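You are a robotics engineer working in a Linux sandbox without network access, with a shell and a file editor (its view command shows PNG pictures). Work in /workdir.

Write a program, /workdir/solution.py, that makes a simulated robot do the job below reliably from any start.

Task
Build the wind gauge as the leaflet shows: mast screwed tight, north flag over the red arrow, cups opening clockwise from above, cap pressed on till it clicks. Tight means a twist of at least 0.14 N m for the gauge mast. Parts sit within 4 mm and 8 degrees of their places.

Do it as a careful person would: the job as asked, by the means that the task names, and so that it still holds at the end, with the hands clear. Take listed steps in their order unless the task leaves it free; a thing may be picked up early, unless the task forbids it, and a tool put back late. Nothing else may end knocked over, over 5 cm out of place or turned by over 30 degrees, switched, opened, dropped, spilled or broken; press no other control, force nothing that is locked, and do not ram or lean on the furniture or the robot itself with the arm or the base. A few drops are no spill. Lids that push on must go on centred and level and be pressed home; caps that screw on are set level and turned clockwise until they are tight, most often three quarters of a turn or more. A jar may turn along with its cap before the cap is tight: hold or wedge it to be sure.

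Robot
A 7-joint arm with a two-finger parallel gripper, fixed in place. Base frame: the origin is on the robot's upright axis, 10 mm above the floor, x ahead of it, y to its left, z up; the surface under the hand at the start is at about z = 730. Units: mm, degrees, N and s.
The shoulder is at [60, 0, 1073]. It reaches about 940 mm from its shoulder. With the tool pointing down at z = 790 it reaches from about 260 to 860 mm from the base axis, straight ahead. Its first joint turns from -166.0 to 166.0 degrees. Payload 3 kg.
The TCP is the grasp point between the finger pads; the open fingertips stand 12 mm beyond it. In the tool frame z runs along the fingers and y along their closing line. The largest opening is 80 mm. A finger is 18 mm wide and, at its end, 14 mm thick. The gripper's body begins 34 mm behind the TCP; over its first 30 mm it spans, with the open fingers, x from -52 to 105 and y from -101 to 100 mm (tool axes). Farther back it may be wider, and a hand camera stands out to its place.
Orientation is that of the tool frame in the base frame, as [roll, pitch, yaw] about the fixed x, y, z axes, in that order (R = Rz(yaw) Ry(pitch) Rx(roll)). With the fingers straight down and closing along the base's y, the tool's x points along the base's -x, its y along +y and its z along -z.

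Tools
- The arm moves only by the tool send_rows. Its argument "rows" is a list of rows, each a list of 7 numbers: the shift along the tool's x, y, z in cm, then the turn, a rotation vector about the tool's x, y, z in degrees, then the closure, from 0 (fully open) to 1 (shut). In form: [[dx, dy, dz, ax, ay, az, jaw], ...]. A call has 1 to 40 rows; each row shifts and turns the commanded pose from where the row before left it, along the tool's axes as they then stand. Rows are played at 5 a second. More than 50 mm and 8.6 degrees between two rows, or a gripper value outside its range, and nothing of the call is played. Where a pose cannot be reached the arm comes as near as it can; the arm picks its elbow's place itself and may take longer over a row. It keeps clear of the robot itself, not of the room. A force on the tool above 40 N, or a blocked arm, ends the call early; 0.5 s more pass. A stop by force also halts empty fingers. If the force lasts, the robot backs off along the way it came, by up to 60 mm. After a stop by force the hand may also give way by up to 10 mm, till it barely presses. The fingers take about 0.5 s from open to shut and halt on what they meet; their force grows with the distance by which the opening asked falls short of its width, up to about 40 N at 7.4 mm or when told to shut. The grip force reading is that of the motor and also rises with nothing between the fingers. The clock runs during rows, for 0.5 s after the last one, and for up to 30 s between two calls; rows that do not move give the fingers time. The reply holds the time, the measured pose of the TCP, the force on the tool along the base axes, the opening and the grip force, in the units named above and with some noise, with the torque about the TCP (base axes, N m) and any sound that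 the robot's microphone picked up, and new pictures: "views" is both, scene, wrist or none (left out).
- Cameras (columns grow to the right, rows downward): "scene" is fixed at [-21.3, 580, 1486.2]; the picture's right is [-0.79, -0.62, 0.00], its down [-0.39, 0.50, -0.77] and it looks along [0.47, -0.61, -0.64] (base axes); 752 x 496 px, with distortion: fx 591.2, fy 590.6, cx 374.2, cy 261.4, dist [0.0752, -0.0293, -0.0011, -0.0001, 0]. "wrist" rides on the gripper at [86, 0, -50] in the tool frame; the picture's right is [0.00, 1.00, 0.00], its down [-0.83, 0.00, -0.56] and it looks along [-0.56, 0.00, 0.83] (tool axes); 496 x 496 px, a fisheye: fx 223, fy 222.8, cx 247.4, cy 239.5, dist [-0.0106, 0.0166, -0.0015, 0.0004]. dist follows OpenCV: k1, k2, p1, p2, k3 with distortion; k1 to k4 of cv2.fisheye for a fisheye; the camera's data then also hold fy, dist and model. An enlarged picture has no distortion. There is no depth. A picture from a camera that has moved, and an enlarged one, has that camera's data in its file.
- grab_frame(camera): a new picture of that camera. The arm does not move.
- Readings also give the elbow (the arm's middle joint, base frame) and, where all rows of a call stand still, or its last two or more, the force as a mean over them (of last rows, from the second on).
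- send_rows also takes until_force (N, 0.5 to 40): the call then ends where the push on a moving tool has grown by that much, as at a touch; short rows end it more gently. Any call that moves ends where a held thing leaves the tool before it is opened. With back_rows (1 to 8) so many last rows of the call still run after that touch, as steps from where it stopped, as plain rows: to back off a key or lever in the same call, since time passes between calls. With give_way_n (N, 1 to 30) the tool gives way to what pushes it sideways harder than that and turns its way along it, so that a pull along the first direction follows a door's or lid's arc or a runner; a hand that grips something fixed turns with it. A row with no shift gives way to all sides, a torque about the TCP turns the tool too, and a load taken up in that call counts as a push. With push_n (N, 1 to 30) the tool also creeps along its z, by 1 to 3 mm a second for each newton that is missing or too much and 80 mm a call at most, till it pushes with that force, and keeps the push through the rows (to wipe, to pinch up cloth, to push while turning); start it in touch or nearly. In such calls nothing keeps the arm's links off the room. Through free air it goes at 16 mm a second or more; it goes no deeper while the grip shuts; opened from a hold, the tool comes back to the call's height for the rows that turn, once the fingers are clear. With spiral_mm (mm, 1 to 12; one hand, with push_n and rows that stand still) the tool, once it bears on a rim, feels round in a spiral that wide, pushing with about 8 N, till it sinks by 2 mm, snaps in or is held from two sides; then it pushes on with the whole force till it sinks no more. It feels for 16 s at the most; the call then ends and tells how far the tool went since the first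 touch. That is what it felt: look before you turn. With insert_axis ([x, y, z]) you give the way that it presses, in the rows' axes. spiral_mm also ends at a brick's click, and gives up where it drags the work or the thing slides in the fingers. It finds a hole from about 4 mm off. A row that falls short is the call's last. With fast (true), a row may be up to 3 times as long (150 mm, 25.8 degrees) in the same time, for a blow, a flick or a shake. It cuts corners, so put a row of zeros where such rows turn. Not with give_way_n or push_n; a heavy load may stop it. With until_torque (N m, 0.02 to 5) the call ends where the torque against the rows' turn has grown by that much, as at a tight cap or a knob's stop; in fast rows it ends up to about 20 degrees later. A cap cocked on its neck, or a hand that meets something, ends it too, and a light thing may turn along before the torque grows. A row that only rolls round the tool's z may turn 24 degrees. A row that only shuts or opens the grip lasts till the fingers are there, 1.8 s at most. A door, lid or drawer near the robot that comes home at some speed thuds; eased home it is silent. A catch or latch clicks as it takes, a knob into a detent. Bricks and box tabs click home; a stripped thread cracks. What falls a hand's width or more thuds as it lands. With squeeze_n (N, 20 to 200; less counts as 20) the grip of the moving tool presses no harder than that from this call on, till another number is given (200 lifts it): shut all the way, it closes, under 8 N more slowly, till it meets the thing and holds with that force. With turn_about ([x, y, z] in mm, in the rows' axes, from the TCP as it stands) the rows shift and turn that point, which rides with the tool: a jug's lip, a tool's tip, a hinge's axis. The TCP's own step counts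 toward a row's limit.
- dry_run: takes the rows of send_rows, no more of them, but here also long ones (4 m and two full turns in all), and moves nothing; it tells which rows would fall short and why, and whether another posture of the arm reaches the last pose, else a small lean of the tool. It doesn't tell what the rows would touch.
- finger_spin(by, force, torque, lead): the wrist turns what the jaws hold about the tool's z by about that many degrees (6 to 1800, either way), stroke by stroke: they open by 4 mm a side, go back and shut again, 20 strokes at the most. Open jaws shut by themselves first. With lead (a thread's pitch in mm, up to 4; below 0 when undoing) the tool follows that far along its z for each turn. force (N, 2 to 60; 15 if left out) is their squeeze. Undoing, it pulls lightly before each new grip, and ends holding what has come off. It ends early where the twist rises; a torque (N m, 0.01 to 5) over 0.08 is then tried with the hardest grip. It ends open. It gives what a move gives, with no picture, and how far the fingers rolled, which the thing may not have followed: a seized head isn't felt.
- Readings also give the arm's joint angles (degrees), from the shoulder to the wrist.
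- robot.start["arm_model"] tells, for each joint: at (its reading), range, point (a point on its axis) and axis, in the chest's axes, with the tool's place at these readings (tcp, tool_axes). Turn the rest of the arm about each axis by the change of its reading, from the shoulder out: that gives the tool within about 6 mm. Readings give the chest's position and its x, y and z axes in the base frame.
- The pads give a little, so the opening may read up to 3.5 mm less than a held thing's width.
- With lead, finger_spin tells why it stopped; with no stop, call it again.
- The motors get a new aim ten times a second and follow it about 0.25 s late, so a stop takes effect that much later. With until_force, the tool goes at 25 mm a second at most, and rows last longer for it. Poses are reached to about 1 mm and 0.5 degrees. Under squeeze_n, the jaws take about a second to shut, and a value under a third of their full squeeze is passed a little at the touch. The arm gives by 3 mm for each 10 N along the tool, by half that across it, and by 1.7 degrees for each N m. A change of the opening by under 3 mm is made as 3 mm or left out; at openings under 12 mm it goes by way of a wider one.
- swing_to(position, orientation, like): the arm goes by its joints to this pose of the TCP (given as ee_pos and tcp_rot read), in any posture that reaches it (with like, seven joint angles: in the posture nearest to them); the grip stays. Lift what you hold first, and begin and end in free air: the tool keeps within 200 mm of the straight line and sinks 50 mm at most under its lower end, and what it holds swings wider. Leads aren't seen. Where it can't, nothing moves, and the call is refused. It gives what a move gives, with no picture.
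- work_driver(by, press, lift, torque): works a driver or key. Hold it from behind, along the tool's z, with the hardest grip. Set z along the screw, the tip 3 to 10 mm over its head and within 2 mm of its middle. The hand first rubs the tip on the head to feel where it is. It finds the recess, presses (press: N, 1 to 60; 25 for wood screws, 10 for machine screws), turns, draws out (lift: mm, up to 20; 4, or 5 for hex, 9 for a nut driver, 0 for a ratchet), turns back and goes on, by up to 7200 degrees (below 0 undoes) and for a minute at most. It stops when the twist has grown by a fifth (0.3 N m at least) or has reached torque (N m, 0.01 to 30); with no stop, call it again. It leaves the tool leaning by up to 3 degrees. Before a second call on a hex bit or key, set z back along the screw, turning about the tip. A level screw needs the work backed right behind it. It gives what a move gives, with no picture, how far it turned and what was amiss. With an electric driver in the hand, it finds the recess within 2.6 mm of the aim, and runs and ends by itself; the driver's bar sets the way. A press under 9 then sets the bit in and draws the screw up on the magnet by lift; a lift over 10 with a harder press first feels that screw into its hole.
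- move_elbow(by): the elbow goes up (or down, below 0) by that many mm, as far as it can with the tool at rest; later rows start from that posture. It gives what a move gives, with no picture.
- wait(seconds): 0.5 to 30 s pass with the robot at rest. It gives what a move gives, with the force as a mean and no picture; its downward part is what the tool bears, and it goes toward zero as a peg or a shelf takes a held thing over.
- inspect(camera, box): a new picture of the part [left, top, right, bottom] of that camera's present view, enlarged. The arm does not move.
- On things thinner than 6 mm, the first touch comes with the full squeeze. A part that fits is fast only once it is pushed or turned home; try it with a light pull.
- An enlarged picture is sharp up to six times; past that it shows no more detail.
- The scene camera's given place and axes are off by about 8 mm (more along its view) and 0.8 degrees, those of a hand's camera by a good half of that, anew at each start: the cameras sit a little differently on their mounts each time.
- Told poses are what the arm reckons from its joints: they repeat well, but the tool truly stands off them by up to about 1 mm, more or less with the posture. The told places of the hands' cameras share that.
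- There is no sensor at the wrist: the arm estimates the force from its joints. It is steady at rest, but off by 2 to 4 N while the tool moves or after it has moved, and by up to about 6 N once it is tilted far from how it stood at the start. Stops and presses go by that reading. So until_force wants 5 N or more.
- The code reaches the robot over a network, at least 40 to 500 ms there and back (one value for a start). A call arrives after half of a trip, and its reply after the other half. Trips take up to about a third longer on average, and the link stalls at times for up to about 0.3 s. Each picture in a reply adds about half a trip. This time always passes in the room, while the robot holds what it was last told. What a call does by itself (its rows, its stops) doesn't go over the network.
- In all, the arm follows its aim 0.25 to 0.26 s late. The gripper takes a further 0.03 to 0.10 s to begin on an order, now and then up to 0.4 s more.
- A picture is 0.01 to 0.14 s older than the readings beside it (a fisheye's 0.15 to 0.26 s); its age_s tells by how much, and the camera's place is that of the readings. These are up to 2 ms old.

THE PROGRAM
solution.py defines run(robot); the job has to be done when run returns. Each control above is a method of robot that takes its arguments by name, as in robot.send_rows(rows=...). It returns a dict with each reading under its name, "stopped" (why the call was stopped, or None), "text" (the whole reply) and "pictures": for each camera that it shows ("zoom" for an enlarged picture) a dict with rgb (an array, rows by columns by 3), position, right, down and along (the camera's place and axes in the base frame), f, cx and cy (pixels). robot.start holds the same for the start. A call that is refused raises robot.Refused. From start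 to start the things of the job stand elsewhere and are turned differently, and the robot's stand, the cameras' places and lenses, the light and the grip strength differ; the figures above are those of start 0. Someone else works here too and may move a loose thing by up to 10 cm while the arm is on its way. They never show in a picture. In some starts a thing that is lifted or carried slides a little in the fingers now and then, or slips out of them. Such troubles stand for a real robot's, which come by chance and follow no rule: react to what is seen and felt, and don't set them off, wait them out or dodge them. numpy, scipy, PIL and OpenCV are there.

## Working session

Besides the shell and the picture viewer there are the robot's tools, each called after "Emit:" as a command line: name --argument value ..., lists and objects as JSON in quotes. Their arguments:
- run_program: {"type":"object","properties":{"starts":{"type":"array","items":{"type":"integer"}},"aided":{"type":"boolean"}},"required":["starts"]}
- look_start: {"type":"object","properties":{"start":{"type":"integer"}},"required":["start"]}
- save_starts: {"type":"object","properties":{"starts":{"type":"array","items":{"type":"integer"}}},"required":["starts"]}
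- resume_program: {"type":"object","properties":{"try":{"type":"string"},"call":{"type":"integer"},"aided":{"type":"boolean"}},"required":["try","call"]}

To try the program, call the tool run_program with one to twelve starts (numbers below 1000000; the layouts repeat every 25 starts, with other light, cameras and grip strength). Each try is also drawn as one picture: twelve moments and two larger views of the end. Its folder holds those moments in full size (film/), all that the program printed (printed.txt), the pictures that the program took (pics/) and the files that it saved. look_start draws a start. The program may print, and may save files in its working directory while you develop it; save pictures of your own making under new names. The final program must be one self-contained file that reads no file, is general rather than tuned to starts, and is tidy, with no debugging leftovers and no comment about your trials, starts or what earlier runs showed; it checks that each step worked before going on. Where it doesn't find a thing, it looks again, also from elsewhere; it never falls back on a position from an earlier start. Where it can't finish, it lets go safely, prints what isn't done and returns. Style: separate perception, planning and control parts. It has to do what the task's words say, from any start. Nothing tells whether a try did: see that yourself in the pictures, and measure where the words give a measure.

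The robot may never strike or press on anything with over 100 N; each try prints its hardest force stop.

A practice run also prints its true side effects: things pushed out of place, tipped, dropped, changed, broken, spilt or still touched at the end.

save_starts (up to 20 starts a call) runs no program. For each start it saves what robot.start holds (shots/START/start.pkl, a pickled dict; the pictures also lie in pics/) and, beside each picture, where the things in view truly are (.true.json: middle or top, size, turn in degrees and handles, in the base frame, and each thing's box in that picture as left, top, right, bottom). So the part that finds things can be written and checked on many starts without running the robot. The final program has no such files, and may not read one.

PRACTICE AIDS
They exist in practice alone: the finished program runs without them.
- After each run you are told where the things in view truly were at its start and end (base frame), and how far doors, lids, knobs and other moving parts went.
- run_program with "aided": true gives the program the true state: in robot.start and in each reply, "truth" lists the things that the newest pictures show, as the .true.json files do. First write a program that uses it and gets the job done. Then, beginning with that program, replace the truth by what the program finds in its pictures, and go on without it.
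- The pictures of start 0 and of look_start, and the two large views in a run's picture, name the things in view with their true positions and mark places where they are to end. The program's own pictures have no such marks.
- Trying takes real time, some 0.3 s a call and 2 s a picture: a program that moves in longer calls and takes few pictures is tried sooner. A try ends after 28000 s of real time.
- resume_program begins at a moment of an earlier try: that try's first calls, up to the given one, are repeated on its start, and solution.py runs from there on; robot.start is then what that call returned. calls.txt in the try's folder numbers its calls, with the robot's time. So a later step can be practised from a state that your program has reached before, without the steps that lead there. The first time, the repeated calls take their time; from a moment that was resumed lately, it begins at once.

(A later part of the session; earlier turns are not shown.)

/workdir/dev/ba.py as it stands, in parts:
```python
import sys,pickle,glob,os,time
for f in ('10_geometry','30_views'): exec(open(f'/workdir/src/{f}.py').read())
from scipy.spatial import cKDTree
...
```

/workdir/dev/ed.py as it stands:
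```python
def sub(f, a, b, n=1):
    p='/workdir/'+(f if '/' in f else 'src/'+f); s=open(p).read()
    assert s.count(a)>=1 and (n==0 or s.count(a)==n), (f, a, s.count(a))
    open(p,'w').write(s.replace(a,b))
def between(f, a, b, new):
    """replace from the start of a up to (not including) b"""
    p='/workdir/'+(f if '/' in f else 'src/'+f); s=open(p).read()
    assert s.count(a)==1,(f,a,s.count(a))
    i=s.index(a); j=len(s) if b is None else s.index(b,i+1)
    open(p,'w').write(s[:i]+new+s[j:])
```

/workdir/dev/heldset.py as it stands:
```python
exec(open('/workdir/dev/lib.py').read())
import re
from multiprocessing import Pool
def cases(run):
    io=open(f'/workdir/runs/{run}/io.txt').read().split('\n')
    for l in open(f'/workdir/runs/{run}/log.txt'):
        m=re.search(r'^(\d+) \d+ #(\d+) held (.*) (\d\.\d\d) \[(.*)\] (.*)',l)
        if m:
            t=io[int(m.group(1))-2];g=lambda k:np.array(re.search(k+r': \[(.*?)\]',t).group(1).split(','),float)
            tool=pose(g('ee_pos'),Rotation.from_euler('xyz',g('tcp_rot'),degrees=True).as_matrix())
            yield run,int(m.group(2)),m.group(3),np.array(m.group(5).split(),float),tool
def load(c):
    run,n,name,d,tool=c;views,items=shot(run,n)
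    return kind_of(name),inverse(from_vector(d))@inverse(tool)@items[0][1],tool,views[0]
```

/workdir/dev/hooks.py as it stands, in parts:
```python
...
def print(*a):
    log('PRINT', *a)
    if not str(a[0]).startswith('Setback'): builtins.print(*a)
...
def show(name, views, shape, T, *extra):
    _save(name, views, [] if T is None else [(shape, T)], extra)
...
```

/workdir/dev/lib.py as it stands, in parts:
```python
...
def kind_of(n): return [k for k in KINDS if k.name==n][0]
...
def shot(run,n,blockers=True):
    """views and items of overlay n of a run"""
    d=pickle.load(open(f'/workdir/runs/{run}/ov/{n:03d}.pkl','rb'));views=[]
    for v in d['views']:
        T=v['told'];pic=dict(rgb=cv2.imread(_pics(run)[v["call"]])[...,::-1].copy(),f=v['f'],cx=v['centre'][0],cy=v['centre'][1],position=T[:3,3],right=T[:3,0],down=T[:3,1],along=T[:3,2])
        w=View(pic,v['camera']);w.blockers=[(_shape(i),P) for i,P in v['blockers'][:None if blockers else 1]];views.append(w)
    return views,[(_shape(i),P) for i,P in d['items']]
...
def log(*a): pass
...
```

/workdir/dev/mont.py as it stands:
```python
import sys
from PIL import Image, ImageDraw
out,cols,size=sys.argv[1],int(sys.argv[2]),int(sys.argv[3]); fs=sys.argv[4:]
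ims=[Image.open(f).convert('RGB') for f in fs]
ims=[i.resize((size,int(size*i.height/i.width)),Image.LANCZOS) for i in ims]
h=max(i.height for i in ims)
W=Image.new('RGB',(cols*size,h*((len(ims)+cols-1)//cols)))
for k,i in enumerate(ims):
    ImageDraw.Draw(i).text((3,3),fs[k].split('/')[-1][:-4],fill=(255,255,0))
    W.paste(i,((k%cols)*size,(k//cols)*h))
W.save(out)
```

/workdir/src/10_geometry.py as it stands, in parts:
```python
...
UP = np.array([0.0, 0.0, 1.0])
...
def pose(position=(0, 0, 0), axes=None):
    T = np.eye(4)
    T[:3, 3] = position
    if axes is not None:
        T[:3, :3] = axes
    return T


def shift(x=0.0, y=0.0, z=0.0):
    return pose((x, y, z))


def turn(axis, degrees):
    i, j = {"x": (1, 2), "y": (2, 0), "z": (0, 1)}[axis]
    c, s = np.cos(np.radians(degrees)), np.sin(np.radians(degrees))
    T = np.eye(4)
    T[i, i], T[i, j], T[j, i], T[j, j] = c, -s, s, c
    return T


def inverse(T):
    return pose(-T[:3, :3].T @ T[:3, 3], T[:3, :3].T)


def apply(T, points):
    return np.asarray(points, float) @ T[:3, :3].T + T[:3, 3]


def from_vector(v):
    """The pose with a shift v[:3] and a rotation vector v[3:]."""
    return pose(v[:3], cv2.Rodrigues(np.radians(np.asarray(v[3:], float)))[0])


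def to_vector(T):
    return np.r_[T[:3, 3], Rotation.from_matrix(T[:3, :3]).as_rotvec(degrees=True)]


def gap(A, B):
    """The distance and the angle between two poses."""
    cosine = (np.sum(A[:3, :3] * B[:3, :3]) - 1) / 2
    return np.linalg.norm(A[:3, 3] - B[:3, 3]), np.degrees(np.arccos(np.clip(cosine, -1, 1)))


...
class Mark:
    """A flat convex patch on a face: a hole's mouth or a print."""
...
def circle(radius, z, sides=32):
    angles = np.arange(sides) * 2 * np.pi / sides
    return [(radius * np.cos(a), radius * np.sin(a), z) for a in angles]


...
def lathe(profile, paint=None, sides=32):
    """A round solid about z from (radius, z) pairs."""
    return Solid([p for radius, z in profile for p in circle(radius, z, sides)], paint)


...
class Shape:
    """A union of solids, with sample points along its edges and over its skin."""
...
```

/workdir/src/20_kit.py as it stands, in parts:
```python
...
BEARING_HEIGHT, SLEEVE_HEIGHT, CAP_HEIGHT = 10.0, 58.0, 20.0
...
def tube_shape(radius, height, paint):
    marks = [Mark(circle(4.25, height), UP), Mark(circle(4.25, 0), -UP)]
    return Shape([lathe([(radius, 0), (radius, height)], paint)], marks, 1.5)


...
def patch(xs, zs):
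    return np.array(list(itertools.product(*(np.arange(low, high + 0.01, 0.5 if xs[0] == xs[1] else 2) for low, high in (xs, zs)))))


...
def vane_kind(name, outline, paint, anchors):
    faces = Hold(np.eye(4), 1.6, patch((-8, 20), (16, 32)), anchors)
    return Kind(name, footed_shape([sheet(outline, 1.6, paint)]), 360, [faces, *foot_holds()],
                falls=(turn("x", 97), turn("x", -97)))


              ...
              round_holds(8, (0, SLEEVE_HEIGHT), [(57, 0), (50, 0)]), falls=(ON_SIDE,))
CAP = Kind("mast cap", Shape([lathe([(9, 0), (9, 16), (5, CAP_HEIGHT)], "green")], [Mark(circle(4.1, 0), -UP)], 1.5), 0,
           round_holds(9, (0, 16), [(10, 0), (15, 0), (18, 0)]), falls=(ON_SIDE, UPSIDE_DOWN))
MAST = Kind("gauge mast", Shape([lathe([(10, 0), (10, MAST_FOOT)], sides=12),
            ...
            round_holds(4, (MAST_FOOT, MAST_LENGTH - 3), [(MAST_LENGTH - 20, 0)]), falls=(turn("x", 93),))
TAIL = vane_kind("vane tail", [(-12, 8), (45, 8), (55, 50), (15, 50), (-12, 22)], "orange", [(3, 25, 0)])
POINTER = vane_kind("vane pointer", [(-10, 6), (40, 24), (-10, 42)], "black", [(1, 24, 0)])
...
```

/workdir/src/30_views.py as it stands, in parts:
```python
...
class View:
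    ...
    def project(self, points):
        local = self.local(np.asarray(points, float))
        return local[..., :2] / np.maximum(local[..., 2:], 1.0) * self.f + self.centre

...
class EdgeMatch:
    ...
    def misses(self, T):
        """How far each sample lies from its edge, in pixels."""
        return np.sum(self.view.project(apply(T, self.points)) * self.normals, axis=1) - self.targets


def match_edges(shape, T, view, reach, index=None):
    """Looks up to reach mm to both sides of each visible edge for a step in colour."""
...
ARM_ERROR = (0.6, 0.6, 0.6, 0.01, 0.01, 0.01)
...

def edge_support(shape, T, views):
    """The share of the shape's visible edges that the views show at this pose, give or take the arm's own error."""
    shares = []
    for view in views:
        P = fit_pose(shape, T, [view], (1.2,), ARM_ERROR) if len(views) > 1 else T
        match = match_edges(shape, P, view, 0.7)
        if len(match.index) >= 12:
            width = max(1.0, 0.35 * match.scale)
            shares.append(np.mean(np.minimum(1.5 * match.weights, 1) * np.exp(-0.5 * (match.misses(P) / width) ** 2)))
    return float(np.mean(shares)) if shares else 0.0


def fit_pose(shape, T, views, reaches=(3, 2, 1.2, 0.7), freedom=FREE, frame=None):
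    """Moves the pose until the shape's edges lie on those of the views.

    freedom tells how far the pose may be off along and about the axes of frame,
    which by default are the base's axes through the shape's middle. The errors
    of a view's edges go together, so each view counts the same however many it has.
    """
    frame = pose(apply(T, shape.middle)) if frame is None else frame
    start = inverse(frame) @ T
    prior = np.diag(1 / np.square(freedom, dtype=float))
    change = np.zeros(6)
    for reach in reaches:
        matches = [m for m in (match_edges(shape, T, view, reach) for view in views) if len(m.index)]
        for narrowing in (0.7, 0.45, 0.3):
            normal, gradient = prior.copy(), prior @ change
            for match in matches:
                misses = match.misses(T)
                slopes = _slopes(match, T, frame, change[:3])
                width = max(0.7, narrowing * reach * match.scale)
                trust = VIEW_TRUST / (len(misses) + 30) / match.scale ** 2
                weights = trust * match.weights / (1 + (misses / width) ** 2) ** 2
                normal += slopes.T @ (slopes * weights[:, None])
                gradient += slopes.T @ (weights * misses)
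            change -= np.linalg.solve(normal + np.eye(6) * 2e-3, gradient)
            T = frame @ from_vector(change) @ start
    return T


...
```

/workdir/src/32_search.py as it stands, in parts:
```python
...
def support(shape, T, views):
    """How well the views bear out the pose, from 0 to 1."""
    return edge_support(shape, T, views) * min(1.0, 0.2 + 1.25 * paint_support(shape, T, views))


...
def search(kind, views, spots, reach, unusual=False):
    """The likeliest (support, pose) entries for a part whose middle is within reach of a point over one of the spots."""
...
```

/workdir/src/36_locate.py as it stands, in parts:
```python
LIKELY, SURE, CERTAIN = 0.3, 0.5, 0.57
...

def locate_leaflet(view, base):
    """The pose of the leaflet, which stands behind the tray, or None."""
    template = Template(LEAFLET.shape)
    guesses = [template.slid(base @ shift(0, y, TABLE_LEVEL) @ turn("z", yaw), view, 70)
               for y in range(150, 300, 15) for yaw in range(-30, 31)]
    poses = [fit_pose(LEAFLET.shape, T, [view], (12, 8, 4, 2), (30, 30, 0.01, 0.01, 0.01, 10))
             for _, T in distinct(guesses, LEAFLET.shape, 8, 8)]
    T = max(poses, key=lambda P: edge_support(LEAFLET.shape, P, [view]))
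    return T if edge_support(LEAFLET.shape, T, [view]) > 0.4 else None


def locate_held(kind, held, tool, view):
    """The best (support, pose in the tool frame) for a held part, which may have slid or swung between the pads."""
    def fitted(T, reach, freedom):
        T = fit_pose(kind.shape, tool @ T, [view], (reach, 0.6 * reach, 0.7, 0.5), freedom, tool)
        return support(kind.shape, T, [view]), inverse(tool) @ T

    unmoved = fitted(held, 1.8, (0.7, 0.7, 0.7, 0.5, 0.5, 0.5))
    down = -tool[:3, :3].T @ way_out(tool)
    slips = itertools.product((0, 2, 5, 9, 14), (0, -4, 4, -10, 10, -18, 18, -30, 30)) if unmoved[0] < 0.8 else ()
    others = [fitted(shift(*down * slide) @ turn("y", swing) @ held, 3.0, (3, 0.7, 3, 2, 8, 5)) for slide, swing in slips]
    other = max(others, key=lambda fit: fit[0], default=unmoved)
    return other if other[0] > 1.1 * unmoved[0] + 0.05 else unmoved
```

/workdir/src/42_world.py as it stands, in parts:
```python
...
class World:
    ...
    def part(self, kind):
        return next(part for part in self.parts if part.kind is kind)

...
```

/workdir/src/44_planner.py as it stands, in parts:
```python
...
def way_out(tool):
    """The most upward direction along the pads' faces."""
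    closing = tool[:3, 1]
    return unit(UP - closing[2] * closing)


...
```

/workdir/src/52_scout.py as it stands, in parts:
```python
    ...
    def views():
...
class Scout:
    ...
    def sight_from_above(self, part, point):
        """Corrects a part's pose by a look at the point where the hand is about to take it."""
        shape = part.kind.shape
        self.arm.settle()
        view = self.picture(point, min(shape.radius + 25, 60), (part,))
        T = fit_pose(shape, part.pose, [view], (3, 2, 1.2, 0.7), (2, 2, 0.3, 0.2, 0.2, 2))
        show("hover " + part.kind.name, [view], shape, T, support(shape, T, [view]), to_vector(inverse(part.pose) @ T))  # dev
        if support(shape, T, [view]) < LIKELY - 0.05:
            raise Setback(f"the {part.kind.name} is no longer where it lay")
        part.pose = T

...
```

```bash
cd /workdir && cat > /tmp/a.py <<'EOF'
exec(open('/workdir/dev/heldset.py').read())
cs=[c for r in sorted(glob.glob('/workdir/runs/025_start*')) for c in cases(os.path.basename(r))]
def tube(r,h,paint,c,hole=4.25):
    return Shape([lathe([(r-c,0),(r,c),(r,h-c),(r-c,h)] if c else [(r,0),(r,h)],paint)],[Mark(circle(hole,h),UP),Mark(circle(hole,0),-UP)],1.5)
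def cap(prof): return Shape([lathe(prof,'green')],[Mark(circle(4.1,0),-UP)],1.5)
for name,shapes in (('brass bearing',{(c,hole):tube(11,10,'brass',c,hole) for c in (0,.4,.6,.8) for hole in (4.25,)}),('spacer sleeve',{c:tube(8,58,'pale',c) for c in (0,.4,.6,.8)}),
   ('mast cap',{str(p):cap(p) for p in ([(9,0),(9,16),(5,20)],[(8.4,0),(9,.6),(9,16),(5,20)],[(9,0),(9,15),(5,20)],[(9,0),(9,14),(7.5,17.8),(4,20)],[(8.4,0),(9,.6),(9,15),(4.5,20)])})):
    L=[load(c) for c in cs if c[2]==name][::2]
    for k,sh in shapes.items():
        r=[]
        for kind,held,tool,view in L:
            T=fit_pose(sh,tool@held,[view],(2,1.2,.7,.5),(3,.7,3,1,3,1),tool);r.append([support(sh,T,[view]),*to_vector(inverse(tool)@T@inverse(held))])
        print(name,k,len(r),np.median(r,0),np.std(r,0)[[1,3,5]])
EOF
python3 /tmp/a.py
```

```text
brass bearing (0, 4.25) 13 [ 0.8  -0.28 -0.19  0.16  0.04  0.12  0.02] [0.35 0.29 0.22]
brass bearing (0.4, 4.25) 13 [ 0.85  0.08 -0.2   0.2   0.04  0.17  0.02] [0.52 0.45 0.26]
brass bearing (0.6, 4.25) 13 [ 0.8   0.26 -0.18 -0.12  0.04  0.01  0.02] [0.43 0.4  0.2 ]
brass bearing (0.8, 4.25) 13 [ 0.75  0.31 -0.19 -0.09  0.04  0.06  0.02] [0.32 0.36 0.11]
spacer sleeve 0 14 [ 0.78 -0.23 -0.    0.15  0.08 -0.02 -0.  ] [0.23 0.39 0.36]
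spacer sleeve 0.4 14 [ 0.82 -0.01  0.02 -0.03  0.08  0.11 -0.  ] [0.28 0.43 0.21]
spacer sleeve 0.6 14 [ 0.83  0.12 -0.01 -0.17  0.1   0.08 -0.  ] [0.36 0.45 0.17]
spacer sleeve 0.8 14 [ 0.78  0.24 -0.02 -0.19  0.08  0.2  -0.  ] [0.25 0.42 0.22]
mast cap [(9, 0), (9, 16), (5, 20)] 13 [ 0.76 -0.6  -0.35  0.22  0.   -0.3  -0.  ] [0.41 0.36 0.23]
mast cap [(8.4, 0), (9, 0.6), (9, 16), (5, 20)] 13 [ 0.8   0.38 -0.36 -0.14 -0.02  0.1  -0.  ] [0.46 0.4  0.2 ]
mast cap [(9, 0), (9, 15), (5, 20)] 13 [ 0.68 -0.61 -0.29  0.19 -0.01 -0.26 -0.  ] [0.41 0.33 0.21]
mast cap [(9, 0), (9, 14), (7.5, 17.8), (4, 20)] 13 [ 0.73  0.08 -0.15 -0.55  0.03  0.06 -0.  ] [0.33 0.38 0.1 ]
mast cap [(8.4, 0), (9, 0.6), (9, 15), (4.5, 20)] 13 [ 0.52  0.41 -0.07 -0.49  0.01  0.06  0.  ] [0.26 0.32 0.1 ]
```

```bash
cd /workdir && for r in runs/025_start*; do awk -v r=${r: -2} '/PLAN vane (tail|pointer)/{p=1;printf "\n%s %s %s %s %s %s %s %s %s", r,$5,$7,$(NF-5),$(NF-3),$(NF-2),$(NF-1),$NF,":";next} /PLAN/{p=0} p&&/ shut /{printf " shut %s",$4} p&&/hover/{printf " hov %s",$7} p&&/ held /{printf " [%s %s]",$7,$NF} p&&/ enter /{printf " e"} p&&/PRINT/{printf " !"}' $r/log.txt; done | cut -c1-200 | grep -v "^42"
```

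```text
26 pointer vane h0 +0>+0 tcp[1 0 27] : hov 0.75 shut 1.50 [0.72 1.50] [0.73 1.50] e [0.76 1.50]
26 tail vane h0 +0>+3 tcp[2.8 0 28] : hov 0.88 shut 1.50 [0.86 1.50] [0.85 1.50] e [0.84 1.50]
27 pointer vane h0 +0>+0 tcp[1 0 27] : hov 0.78 shut 1.60 [0.79 1.60] [0.80 1.60] e [0.85 1.60]
27 tail vane h0 -5>+1 tcp[3.1 0 28] : hov 0.82 shut 1.60 [0.84 1.60] [0.87 1.60] e [0.84 1.60]
28 pointer vane h0 +0>+0 tcp[1 0 27] : hov 0.80 shut 1.50 [0.73 1.50] [0.80 1.50] e [0.87 1.50]
28 tail vane h0 +0>+3 tcp[2.8 0 28] : hov 0.91 shut 1.50 [0.93 1.50] [0.93 1.50] e [0.91 1.50]
32 pointer vane h0 +0>+0 tcp[1 0 27] : hov 0.77 shut 1.60 [0.77 1.60] [0.72 1.60] e [0.80 1.60]
32 tail vane h0 +0>+4 tcp[2.8 0 28] : hov 0.93 shut 1.60 [0.89 1.60] [0.89 1.60] e [0.88 1.60]
33 pointer vane h0 +0>+0 tcp[1 0 27] : hov 0.92 shut 1.60 [0.84 1.60] !
33 tail holder h0 +0>+2 tcp[2.9 0 28] : hov 0.81 shut 1.60 [0.85 1.60] [0.87 1.60] e
33 tail holder h0 +0>+0 tcp[3 0 28] : hov 0.44 shut 1.60 [0.85 1.00] [0.83 1.00] e
33 pointer park h1 +0>-2 tcp[-0 -4.5 -3.2] : hov 0.81 shut 19.40 [0.44 19.40]
36 pointer vane h0 +0>+0 tcp[1 -0 27] : hov 0.79 shut 1.00 [0.67 1.70] [0.73 1.70] e [0.71 1.70]
36 tail vane h0 +0>+4 tcp[2.8 -0 28] : hov 0.82 shut 1.70 [0.80 1.70] [0.80 1.70] e [0.80 1.70] e [0.77 1.70]
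38 tail holder h0 +0>+3 tcp[2.8 0 28] : hov 0.46 shut 1.20 [0.62 0.90] [0.76 0.90] e
38 pointer vane h0 +5>+2 tcp[0.8 0 27] : hov 0.27 shut 1.50 [0.32 1.50] [0.37 1.50] e [0.41 1.50] e [0.42 1.50] e [0.42 1.50] e [0.40 1.50] e [0.38 1.50] e [0.49 1.50] e [0.40 1.50] e [0.40 1.50] e [0
38 tail holder h0 +0>+39 tcp[1.1 0 27.3] : hov 0.44 shut 0.90 [0.54 0.90] !
39 pointer vane h0 +0>+0 tcp[1 0 27] : hov 0.80 shut 1.60 [0.82 1.60] [0.71 1.60] e [0.79 1.60]
39 tail vane h0 +0>+4 tcp[2.8 0 28] : hov 0.88 shut 1.60 [0.89 1.60] [0.88 1.60] e [0.86 1.60]
45 pointer vane h0 +0>+0 tcp[1 0 27] : hov 0.83 shut 1.60 [0.86 1.60] [0.71 1.60] e [0.76 1.60]
45 tail vane h0 -5>+0 tcp[3.1 -0 28] : hov 0.85 shut 1.60 [0.86 1.60] [0.80 1.60] e [0.84 1.60]
48 pointer vane h0 +0>+0 tcp[1 -0 27] : hov 0.89 shut 1.40 [0.77 1.40] [0.81 1.40] e [0.81 1.40]
48 tail vane h0 +0>+5 tcp[2.8 0 28] : hov 0.91 shut 1.40 [0.80 1.40] [0.83 1.40] e [0.88 1.40]
```

```bash
cd /workdir && grep -E "tail|pointer" runs/025_start38/log.txt | grep -vE "stock|held vane pointer" | cut -c1-110 | head -30; grep -E "tail|pointer" runs/025_start33/log.txt | grep -vE "stock" | cut -c1-110 | head -24
```

```text
893 2476 #134 measure vane tail 0.86 [-0.1 1.4 -0.8 -0.3 0.6 0.4]
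893 2483 PLAN vane tail -> holder h0 c0.7 +0>+3 tcp[2.8 0 28]
904 2496 #136 hover vane tail 0.46 [-0.5 1.5 -0 0.1 0 -2.1]
910 2507 #137 held vane tail 0.62 [-0 0.4 1.9 -0.2 -30.1 0.1] 0.90
915 2516 #138 held vane tail 0.76 [-4.9 0.3 7.6 0.2 -10.2 -0.2] 0.90
1252 3049 #188 examine vane pointer 0.72
1252 3049 PLAN vane pointer -> vane boom h0 c0.9 +5>+2 tcp[0.8 0 27]
1263 3060 #190 hover vane pointer 0.27 [-0 -0.5 0 -0 0 0]
1364 3314 #215 measure vane pointer 0.88 [0.6 -0.2 -0.7 -0 0.5 -0.1]
1364 3314 MOUNTED vane pointer True [0.7 -0.7 0.5]
1376 3327 #217 measure vane tail 0.04 [0.2 0.2 0.1 -0 0 0]
1382 3334 #218 measure vane tail 0.07 [0 -0 0 -0 -0 -0]
1388 3342 #219 examine vane tail 0.28
1397 3355 #221 examine vane tail 0.85
1397 3356 PLAN vane tail -> holder h0 c3.9 +0>+39 tcp[1.1 0 27.3]
1408 3367 #223 hover vane tail 0.44 [-0.1 -0.4 -0.1 0.1 0 -0.1]
1414 3374 #224 held vane tail 0.54 [-0 0.2 9 -0.2 -18 0.1] 0.90
1414 3374 PRINT Setback: the vane tail can't be brought to its place in this grip.
1429 3405 #225 examine vane tail 0.84
1459 3460 #229 examine vane tail 0.88
1490 3525 #233 examine vane tail 0.81
1522 3587 #237 examine vane tail 0.83
1568 3669 #244 examine vane tail 0.83
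1612 3753 #251 examine vane tail 0.85
1615 3758 PRINT Setback: the hand has no way to take the vane tail.
1621 3763 #253 examine vane tail 0.88
1651 3814 #257 examine vane tail 0.86
1713 3909 #269 examine vane tail 0.82
1743 3970 #273 examine vane tail 0.77
1815 4071 #289 examine vane tail 0.82
789 2150 #116 examine vane pointer 0.82
789 2151 PLAN vane pointer -> vane boom h0 c0.9 +0>+0 tcp[1 0 27]
800 2162 #118 hover vane pointer 0.92 [0 0.2 -0 -0 -0 0.2]
806 2171 #119 held vane pointer 0.84 [-0.1 -0.1 -0.1 -0 -0 -0] 1.60
817 2186 #120 examine vane pointer 0.40
826 2204 #122 examine vane pointer 0.81
838 2219 #124 measure vane tail 0.77 [0.5 1.6 -0.6 0.1 0.9 0.1]
838 2221 PLAN vane tail -> holder h0 c0.7 +0>+2 tcp[2.9 0 28]
849 2233 #126 hover vane tail 0.81 [-0.2 0.8 0 0 0 -0.3]
855 2242 #127 held vane tail 0.85 [0 -0 -0 0 0 -0] 1.60
860 2253 #128 held vane tail 0.87 [0 -0.2 -0 0 0 -0.1] 1.60
873 2275 #130 examine vane pointer 0.82
929 2376 #138 examine vane pointer 0.78
962 2430 #142 examine vane pointer 0.79
1025 2616 #150 examine vane pointer 0.79
1056 2661 #154 examine vane pointer 0.84
1088 2713 #158 examine vane pointer 0.83
1121 2768 #162 examine vane pointer 0.79
1124 2771 PRINT Setback: the hand has no way to take the vane pointer.
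1130 2777 #164 examine vane pointer 0.84
1142 2794 #166 measure vane tail 0.66 [-0 0.1 -0.4 0.1 0.4 -0.5]
1142 2798 PLAN vane tail -> holder h0 c0.7 +0>+0 tcp[3 0 28]
1153 2811 #168 hover vane tail 0.44 [0.1 1.1 -0 -0 -0 -0.4]
1159 2822 #169 held vane tail 0.85 [0 0.1 8.8 0 -14.2 0.1] 1.00
```

```bash
cd /workdir && ls runs/025_start38/ov/ | grep -E "^(134|136|188|190|221|223)" ; python3 dev/mont.py pics/a.png 4 480 runs/025_start38/ov/{134_0,134_1,136_0,188_0,190_0,221_0,223_0}.jpg runs/025_start33/ov/168_0.jpg
```

```text
134.pkl
134_0.jpg
134_1.jpg
136.pkl
136_0.jpg
188.pkl
188_0.jpg
188_1.jpg
190.pkl
190_0.jpg
221.pkl
221_0.jpg
221_1.jpg
223.pkl
223_0.jpg
```

View /workdir/pics/a.png

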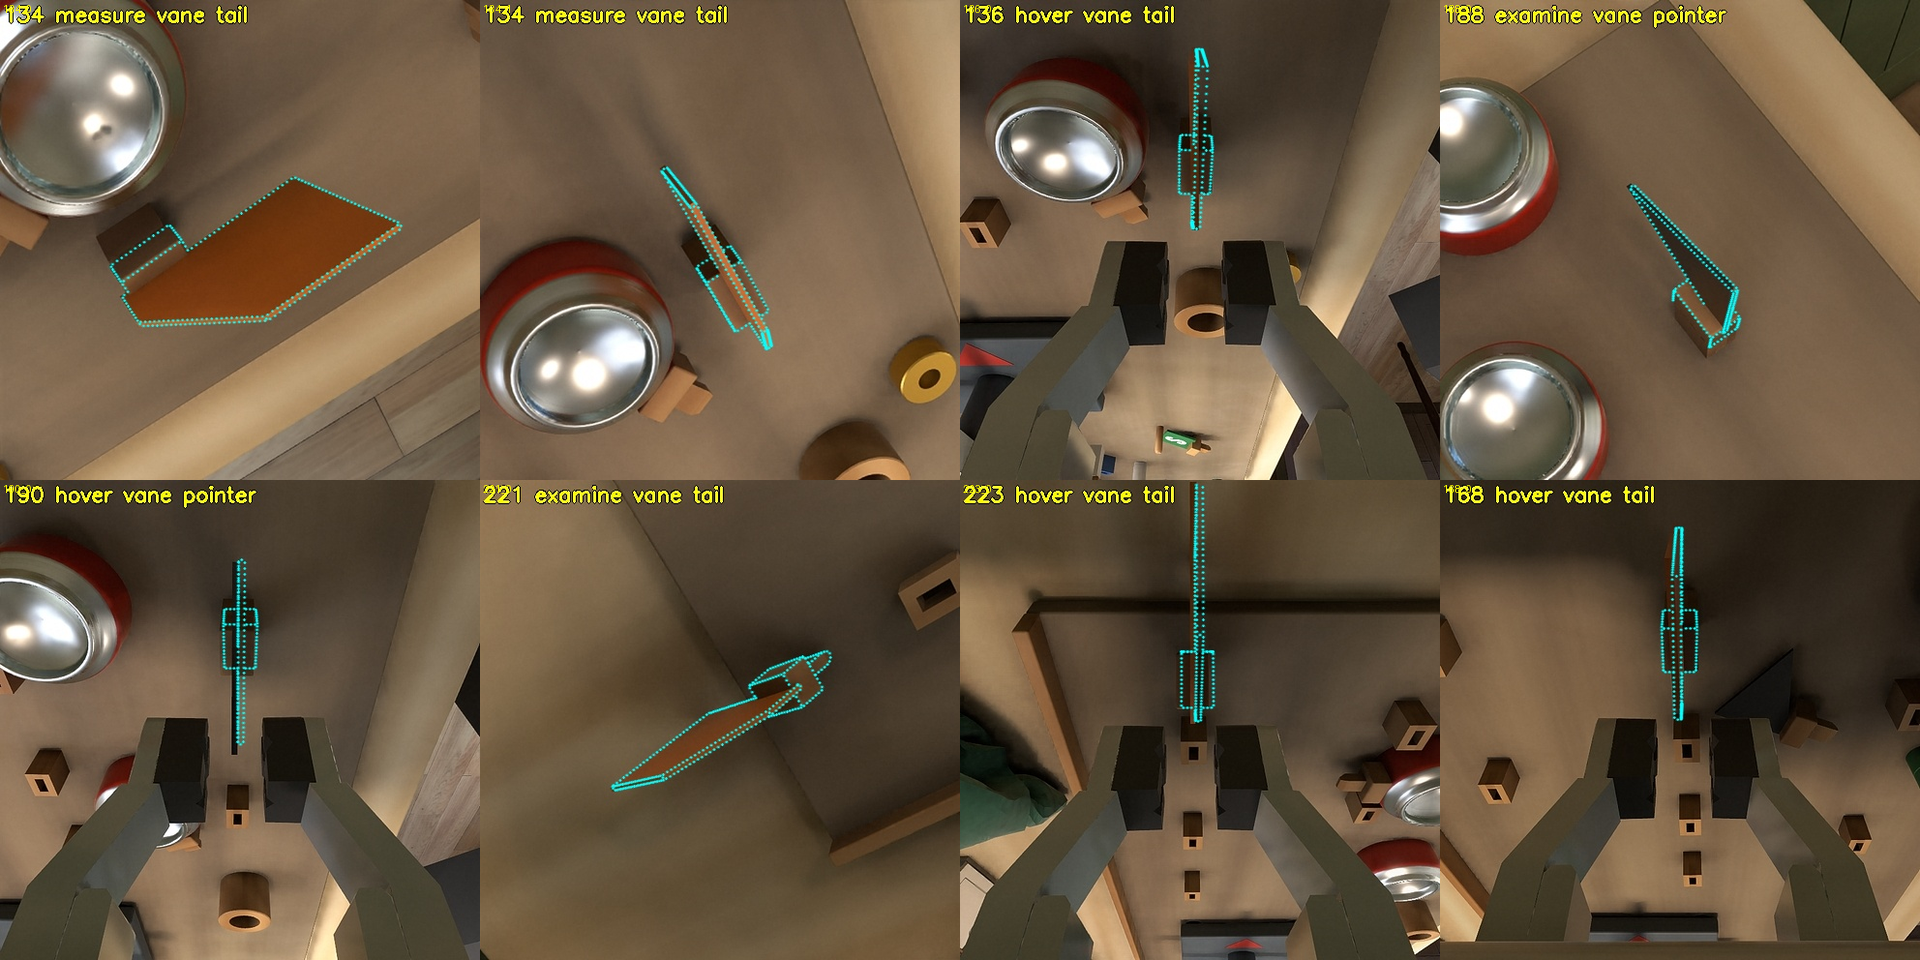

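```bash
cd /workdir && cat src/34_calibrate.py; grep -n "def hand_shape" -B3 -A28 src/*.py | cut -d- -f3- | cut -c1-170; cat dev/io.sh; dev/io.sh 025_start38 905 909; dev/io.sh 025_start38 1409 1413; dev/io.sh 025_start33 1154 1158; for r in runs/025_start*; do echo -n "${r: -2} "; grep -m1 "#1 base" $r/log.txt | cut -d' ' -f5- | tr '\n' ' '; grep " held " $r/log.txt | sed 's/.*\[//; s/\].*//' | awk '{x+=$1;y+=$2;z+=$3;n++; a[n]=$2} END{printf "mean y %.2f\n", y/n}'; done
```

```text
def base_alone(view, guess):
    """The best (edge support, pose) for the base in one view, whose camera may be well off its told place."""
    template, sight = Template(BASE.shape), unit(view.eye - guess[:3, 3])
    poses = [template.slid(shift(*sight * nearer) @ guess @ turn("z", yaw), view, 45)[1]
             for nearer in range(-30, 31, 10) for yaw in (-3, 0, 3)]
    poses = [fit_pose(BASE.shape, T, [view], (6, 4, 2.5, 1.5, 1), (12, 12, 12, 1, 1, 3)) for T in poses]
    return max(((edge_support(BASE.shape, T, [view]), T) for T in poses), key=lambda fit: fit[0])


def calibrate(views, base):
    """From views of the base: the error of the wrist camera's told mount and the base's pose. None if they disagree."""
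    scatter = np.array([0.5, 0.5, 1.5, 0.3, 0.3, 0.12])
    plate = shift(z=15)

    def unpack(x):
        return from_vector(x[:6]), base @ from_vector(np.r_[x[6:9], 0, 0, x[9]])

    def misses(x):
        error, T = unpack(x)
        pairs = [(inverse(told @ error) @ T @ plate, seen) for told, seen in sightings]
        return np.array([np.r_[(A - B)[:3, 3], to_vector(A @ inverse(B))[3:]] for A, B in pairs]) / scatter

    fits = [base_alone(view, base) for view in views]
    sightings = [(view.told, inverse(view.camera) @ T @ plate) for view, (score, T) in zip(views, fits) if score > 0.45]
    while len(sightings) >= 3:
        x = least_squares(lambda x: np.r_[misses(x).ravel(), x[:3] / 6, x[3:6] / 0.4], np.zeros(10), loss="soft_l1").x
        worst = np.abs(misses(x)).max(axis=1)
        log("calibrate", np.array([fit[0] * 100 for fit in fits]), worst)  # dev
        if worst.max() < 6:
            return unpack(x)
        del sightings[worst.argmax()]
    return None


@functools.lru_cache(maxsize=None)
src/42_world.py:13:def hand_shape(opening):
    """The hand in the tool frame. All but the fingers are a few mm too large, to keep them farther from things."""
    h = opening / 2
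    finger = [tapered((12, span(18), (h, h + 14)), (-6, span(18), (h, h + 15))),
              tapered((-6, span(18), (h + 3, h + 15)), (-23, span(21), (h + 10, h + 27)), (-36, span(21), (h + 10, h + 27)))]
    body = tapered((-33, span(35), span(204)), (-41, span(45), span(210)), (-100, span(68), span(210)), (-128, span(68), span(210)))
    camera = box((64, 109), span(50), (-93, -30))
    bracket = tapered((-87, (25, 30), span(40)), (-100, (25, 85), span(40)), (-66, (80, 85), span(40)))
    connector = box((-54, -20), span(38), (-88, -45))
    wrist = lathe([(50, -108), (54, -250)], sides=12)
    pilot = box((-70, 70), (20, 92), (-155, -109))
    return Shape(finger + [piece.moved(turn("z", 180)) for piece in finger] + [body, camera, bracket, connector, wrist, pilot])


@functools.lru_cache(maxsize=None)
def hand_outline(opening):
    """What the wrist camera sees of the hand: the fingers and the body."""
    return Shape(hand_shape(opening).solids[:5])


def ring(radius, y):
    return [(x, y, z) for x, z, _ in circle(radius, 0, 12)]


# The arm's links about the wrist's bend, whose axis is y; z runs along the forearm or along the tool.
FOREARM = Shape([Solid(circle(56, -265, 12) + circle(56, -210, 12) + ring(50, 40) + ring(48, 110) + ring(35, 130)),
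                 lathe([(60, -384), (56, -265)], sides=12)])
WRIST = Shape([Solid(ring(49, -45) + ring(49, 45) + [(x + 88, y, z) for x, y, z in circle(45, -82, 12) + circle(45, 51, 12)])])

#!/bin/bash
# io.sh run first last
sed -n "$2,$3p" /workdir/runs/$1/io.txt | sed -E 's# / chest position: \[[^]]*\]##; s# / chest axes: \[\[[^/]*\]\]##; s# / elbow: \[[^]]*\]##; s# / joints allow[^/]*##; s# / torque: \[[^]]*\]##; s#joint angles#q#; s#; the commanded pose.*##'
905 send_rows {'rows': (5, '[-1 -1.2 24.7 0.1 -0.1 1.8]'), 'until_force': 9} -> t: 1556.5 / ee_pos: [476.3, 187.8, 794.1] / tcp_rot: [179.9, 0.2, -44.6] / force: [-0.4, 0.7, 0.0] / opening: 13.8 / gripper_force: 0.1 / q: [22.0, 18.8, 1.9, 144.4, -1.8, 17.0, -109.9]
906 send_rows {'rows': (5, '[0.8 0.3 5.1 0 0 0]'), 'until_force': 6} -> t: 1558.0 / ee_pos: [477.2, 186.6, 789.3] / tcp_rot: [179.9, 0.2, -44.6] / force: [-0.4, 1.0, 1.0] / opening: 13.8 / gripper_force: 0.0 / q: [21.8, 19.8, 1.9, 144.2, -1.9, 16.3, -110.0]
907 send_rows {'rows': (1, '[0 0 0 0 0 0]'), 'squeeze_n': 200.0} -> t: 1558.8 / ee_pos: [476.7, 186.0, 788.9] / tcp_rot: [179.7, 0.2, -44.6] / force: [-1.5, -1.7, 1.5] / mean force: [-1.3, -0.94, 1.57] / opening: 1.2 / gripper_force: 32.9 / q: [21.8, 19.7, 1.8, 144.2, -2.0, 16.4, -110.0]
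908 send_rows {'rows': (6, '[-0.1 0.2 -30 0 0 0]'), 'until_force': 15} -> t: 1560.6 / ee_pos: [476.8, 186.4, 818.9] / tcp_rot: [179.8, 0.2, -44.6] / force: [0.9, -0.7, 0.1] / opening: 0.9 / gripper_force: 33.4 / q: [21.1, 14.6, 2.6, 145.2, -1.5, 20.4, -110.3]
909 wait {'seconds': 0.5} -> t: 1561.6 / ee_pos: [477.0, 186.5, 818.9] / tcp_rot: [179.9, 0.2, -44.6] / force: [0.9, -0.7, 0.0] / mean force: [0.99, -0.68, 0.07] / opening: 0.9 / gripper_force: 33.6 / q: [21.1, 14.6, 2.6, 145.2, -1.5, 20.4, -110.3]
1409 send_rows {'rows': (6, '[-0.2 1.4 25.8 0.1 -0 0.1]'), 'until_force': 9} -> t: 2294.5 / ee_pos: [774.0, 182.4, 784.9] / tcp_rot: [-179.9, -0.1, -42.3] / force: [0.0, 0.0, 1.1] / opening: 12.6 / gripper_force: 0.1 / q: [12.5, 55.3, 2.5, 76.4, -2.7, 48.2, -122.0]
1410 send_rows {'rows': (4, '[0.3 -0.4 4.5 0 0 0]'), 'until_force': 6} -> t: 2295.8 / ee_pos: [775.2, 182.1, 780.5] / tcp_rot: [180.0, -0.1, -42.3] / force: [-0.3, 0.1, 0.3] / opening: 12.6 / gripper_force: 0.1 / q: [12.5, 56.1, 2.4, 75.6, -2.8, 48.4, -122.0]
1411 send_rows {'rows': (1, '[0 0 0 0 0 0]'), 'squeeze_n': 200.0} -> t: 2296.8 / ee_pos: [775.2, 182.1, 780.5] / tcp_rot: [180.0, -0.1, -42.3] / force: [-0.2, 0.0, 0.3] / mean force: [-0.23, 0.07, 0.3] / opening: 0.9 / gripper_force: 32.8 / q: [12.5, 56.1, 2.4, 75.6, -2.8, 48.4, -122.0]
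1412 send_rows {'rows': (7, '[0.1 0 -30 0 0 0]'), 'until_force': 15} -> t: 2298.8 / ee_pos: [775.1, 182.3, 810.7] / tcp_rot: [180.0, -0.1, -42.3] / force: [-0.7, -0.9, -0.7] / opening: 0.9 / gripper_force: 33.4 / q: [12.3, 52.7, 2.8, 76.9, -2.9, 50.4, -121.9]
1413 wait {'seconds': 0.5} -> t: 2299.8 / ee_pos: [775.2, 182.2, 810.8] / tcp_rot: [180.0, -0.1, -42.3] / force: [-0.7, -0.8, -0.9] / mean force: [-0.71, -0.86, -0.86] / opening: 0.9 / gripper_force: 33.2 / q: [12.3, 52.7, 2.8, 76.9, -2.9, 50.4, -121.9]
1154 send_rows {'rows': (6, '[0 -1.4 25.2 0.2 0.3 0.3]'), 'until_force': 9} -> t: 2099.8 / ee_pos: [679.1, 149.8, 788.0] / tcp_rot: [-179.9, -0.2, -46.5] / force: [-0.6, 0.6, 0.5] / opening: 13.8 / gripper_force: 0.0 / q: [12.1, 39.2, 1.6, 106.5, -1.9, 34.1, -118.7]
1155 send_rows {'rows': (4, '[-0.7 -0.5 4.6 0 0 0]'), 'until_force': 6} -> t: 2101.3 / ee_pos: [678.6, 150.7, 783.0] / tcp_rot: [-179.9, -0.1, -46.5] / force: [0.8, -0.4, 1.8] / opening: 13.8 / gripper_force: 0.1 / q: [12.2, 39.8, 1.6, 106.3, -2.0, 33.7, -118.5]
1156 send_rows {'rows': (1, '[0 0 0 0 0 0]'), 'squeeze_n': 200.0} -> t: 2102.4 / ee_pos: [678.3, 150.4, 783.0] / tcp_rot: [-180.0, -0.1, -46.5] / force: [-1.5, -0.9, 1.8] / mean force: [-0.77, -0.6, 1.71] / opening: 1.6 / gripper_force: 31.3 / q: [12.1, 39.8, 1.6, 106.3, -2.0, 33.8, -118.5]
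1157 send_rows {'rows': (7, '[0.1 0 -30 0 0 0]'), 'until_force': 15} -> t: 2104.5 / ee_pos: [678.2, 150.8, 813.2] / tcp_rot: [-179.9, -0.1, -46.5] / force: [-0.7, -0.2, -1.5] / opening: 1.0 / gripper_force: 31.4 / q: [11.8, 36.2, 2.0, 107.3, -2.1, 36.4, -118.4]
1158 wait {'seconds': 0.5} -> t: 2105.7 / ee_pos: [678.4, 150.9, 813.2] / tcp_rot: [-179.9, -0.2, -46.5] / force: [-0.6, -0.1, -1.4] / mean force: [-0.65, -0.19, -1.5] / opening: 1.0 / gripper_force: 30.9 / q: [11.8, 36.2, 1.9, 107.3, -2.1, 36.4, -118.4]
25 [-0.1 -1.5 5.2 -0.5 -0.1 -0.2] mean y -0.04
26 [1.7 1.8 -1.2 0 -0.2 0.2] mean y -0.17
27 [-0.8 2.2 8.7 -0 -0 0.1] mean y 0.07
28 [0.2 -1.3 -4.1 0.2 -0.1 0.1] mean y -0.01
32 [4.8 -0.2 -1.7 0.3 -0.1 -0.4] mean y -0.14
33 [1.1 -2 -5.4 0.2 -0.1 0.1] mean y -0.05
36 [3.2 -2.5 -0.4 -0.1 -0.4 -0.1] mean y -0.21
38 [-0.1 4.6 11.6 -0.1 0.2 0.1] mean y -0.30
39 [-3.7 3.4 -6.8 -0.3 -0.2 -0.1] mean y -0.16
42 [-1.1 -2 1.8 0.2 0 0.1] mean y 0.20
45 [-4.6 0.5 1.9 -0.2 0 0.3] mean y 0.12
48 [1.3 -0.2 -4.2 -0.3 0.7 -0.2] mean y 0.13
```

```bash
cd /workdir && cat > /tmp/e.py <<'EOF'
exec(open('/workdir/dev/ed.py').read())
sub('20_kit','''    return Shape([lathe([(radius, 0), (radius, height)], paint)], marks, 1.5)''',
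'''    return Shape([lathe([(radius - 0.5, 0), (radius, 0.5), (radius, height - 0.5), (radius - 0.5, height)], paint)], marks, 1.5)''')
sub('20_kit','''Shape([lathe([(9, 0), (9, 16), (5, CAP_HEIGHT)], "green")], [Mark(circle(4.1, 0), -UP)], 1.5), 0,''',
'''
           Shape([lathe([(8.5, 0), (9, 0.5), (9, 16), (5, CAP_HEIGHT)], "green")], [Mark(circle(4.1, 0), -UP)], 1.5), 0,''')
sub('20_kit','"mast cap", \n','"mast cap",\n')
sub('20_kit','patch((-8, 20), (16, 32)), anchors)','patch((-8, 22), (14, 32)), anchors)')
sub('20_kit','"orange", [(3, 25, 0)])','"orange", [(11, 23, 0)])')
between('30_views','def edge_support(','def fit_pose(','''def edge_evidence(shape, T, view):
    """The extent of the shape's visible edges in the picture, and the share of it that the picture shows."""
    match = match_edges(shape, T, view, 0.7)
    if len(match.index) < 12:
        return 0.0, 0.0
    pixels = view.project(apply(T, match.points))
    lengths = 1 / np.maximum(1 - cdist(pixels, pixels) / (2.5 * match.scale), 0).sum(axis=1)
    shown = np.minimum(1.5 * match.weights, 1) * np.exp(-0.5 * (match.misses(T) / max(1.0, 0.35 * match.scale)) ** 2)
    return lengths.sum(), np.average(shown, weights=lengths)


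def edge_support(shape, T, views):
    """The share of the shape's visible edges that the views show at this pose, give or take the arm's own error."""
    found = [edge_evidence(shape, fit_pose(shape, T, [view], (1.2,), ARM_ERROR) if len(views) > 1 else T, view) for view in views]
    return float(np.mean([share for extent, share in found if extent] or 0.0))


''')
between('36_locate','def locate_held(',None,'''def locate_held(kind, held, tool, view):
    """The best (support, pose in the tool frame) for a held part, which may have slid or swung between the pads.

    A pose that shows less of the part is easier to bear out, so it counts for less.
    """
    down = -tool[:3, :3].T @ way_out(tool)

    def fitted(T, reach, freedom):
        T = fit_pose(kind.shape, tool @ T, [view], (reach, 0.6 * reach, 0.7, 0.5), freedom, tool)
        return support(kind.shape, T, [view]), inverse(tool) @ T

    def oddness(T):
        change = to_vector(T @ inverse(held))
        slide = max(change[:3] @ down, 0)
        return 0.003 * slide + 0.012 * np.linalg.norm(change[:3] - slide * down) + 0.006 * abs(change[4])

    fits = [fitted(held, 1.8, (0.7, 0.7, 0.7, 1.5, 1, 1.5))]
    slips = itertools.product((0, 2, 5, 8, 11, 14), (0, -4, 4, -10, 10, -18, 18, -30, 30)) if fits[0][0] < 0.8 else ()
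    fits += [fitted(shift(*down * slide) @ turn("y", swing) @ held, 3.0, (3, 0.7, 3, 2, 8, 5)) for slide, swing in slips]
    extents = np.array([edge_evidence(kind.shape, tool @ T, view)[0] + 1 for _, T in fits])
    merits = np.array([score - LIKELY for score, _ in fits]) * np.sqrt(extents / extents.max()) - [oddness(T) for _, T in fits]
    return fits[0] if merits[0] > merits.max() - 0.03 else fits[merits.argmax()]
''')
sub('52_scout','''        T = fit_pose(shape, part.pose, [view], (3, 2, 1.2, 0.7), (2, 2, 0.3, 0.2, 0.2, 2))
        show("hover " + part.kind.name, [view], shape, T, support(shape, T, [view]), to_vector(inverse(part.pose) @ T))  # dev
        if support(shape, T, [view]) < LIKELY - 0.05:''','''        score, T = locate_below(part.kind, part.pose, view)
        show("hover " + part.kind.name, [view], shape, T, score, to_vector(inverse(part.pose) @ T))  # dev
        if score < LIKELY - 0.05:''')
sub('36_locate','def locate_leaflet(','''def locate_below(kind, T, view):
    """The best (support, pose) for a part that lies within a few mm of this pose."""
    starts = [shift(x, y) @ T for x, y in itertools.product((0, -1.6, 1.6), repeat=2)]
    poses = [fit_pose(kind.shape, P, [view], (2, 1.2, 0.7), (1.5, 1.5, 0.3, 0.5, 0.5, 2)) for P in starts]
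    return max(((support(kind.shape, P, [view]), P) for P in poses), key=lambda fit: fit[0] - 0.02 * gap(fit[1], T)[0])


def locate_leaflet(''')
EOF
python3 /tmp/e.py; cat dev/ed.py | head -20; cat > dev/hovertest.py <<'EOF'
exec(open('/workdir/dev/heldset.py').read())
def hc(run):
    for l in open(f'/workdir/runs/{run}/log.txt'):
        m=re.search(r'^(\d+) \d+ #(\d+) hover (.*) (\d\.\d\d) \[(.*)\]',l)
        if m: yield run,int(m.group(2)),m.group(3),float(m.group(4)),np.array(m.group(5).split(),float)
def one(c):
    run,n,name,s,d=c;views,items=shot(run,n);T0=items[0][1]@inverse(from_vector(d));k=kind_of(name)
    sc,T=locate_below(k,T0,views[0]);return c,sc,to_vector(inverse(T0)@T)
if __name__=='__main__':
    cs=[c for r in sorted(glob.glob('/workdir/runs/%s_start*'%sys.argv[1])) for c in hc(os.path.basename(r))]
    with Pool(2) as p: res=p.map(one,cs,4)
    for c,sc,d in res:
        if np.linalg.norm((d-c[4])[:3])>.9 or abs(sc-c[3])>.15 or .1<sc<.45: print(c[0][-2:],*c[1:4],c[4],'-> %.2f'%sc,d.round(1))
    print(len(res))
EOF
python3 dev/hovertest.py 025
```

```text
def sub(f, a, b, n=1):
    p='/workdir/'+(f if '/' in f else 'src/'+f); s=open(p).read()
    assert s.count(a)>=1 and (n==0 or s.count(a)==n), (f, a, s.count(a))
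    open(p,'w').write(s.replace(a,b))
def between(f, a, b, new):
    """replace from the start of a up to (not including) b"""
    p='/workdir/'+(f if '/' in f else 'src/'+f); s=open(p).read()
    assert s.count(a)==1,(f,a,s.count(a))
    i=s.index(a); j=len(s) if b is None else s.index(b,i+1)
    open(p,'w').write(s[:i]+new+s[j:])Traceback (most recent call last):
  File "/tmp/e.py", line 2, in <module>
    sub('20_kit','''    return Shape([lathe([(radius, 0), (radius, height)], paint)], marks, 1.5)''',
    ~~~^^^^^^^^^^^^^^^^^^^^^^^^^^^^^^^^^^^^^^^^^^^^^^^^^^^^^^^^^^^^^^^^^^^^^^^^^^^^^^^^^^^^^^^^^^^^^^
    '''    return Shape([lathe([(radius - 0.5, 0), (radius, 0.5), (radius, height - 0.5), (radius - 0.5, height)], paint)], marks, 1.5)''')
    ^^^^^^^^^^^^^^^^^^^^^^^^^^^^^^^^^^^^^^^^^^^^^^^^^^^^^^^^^^^^^^^^^^^^^^^^^^^^^^^^^^^^^^^^^^^^^^^^^^^^^^^^^^^^^^^^^^^^^^^^^^^^^^^^^^^^^^^
  File "<string>", line 2, in sub
FileNotFoundError: [Errno 2] No such file or directory: '/workdir/src/20_kit'
multiprocessing.pool.RemoteTraceback: 
"""
Traceback (most recent call last):
  File "/workdir/dev/hovertest.py", line 8, in one
    sc,T=locate_below(k,T0,views[0]);return c,sc,to_vector(inverse(T0)@T)
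         ^^^^^^^^^^^^
NameError: name 'locate_below' is not defined. Did you mean: 'locate_held'?
"""

The above exception was the direct cause of the following exception:

Traceback (most recent call last):
  File "/workdir/dev/hovertest.py", line 11, in <module>
    with Pool(2) as p: res=p.map(one,cs,4)
                           ~~~~~^^^^^^^^^^
NameError: name 'locate_below' is not defined
```

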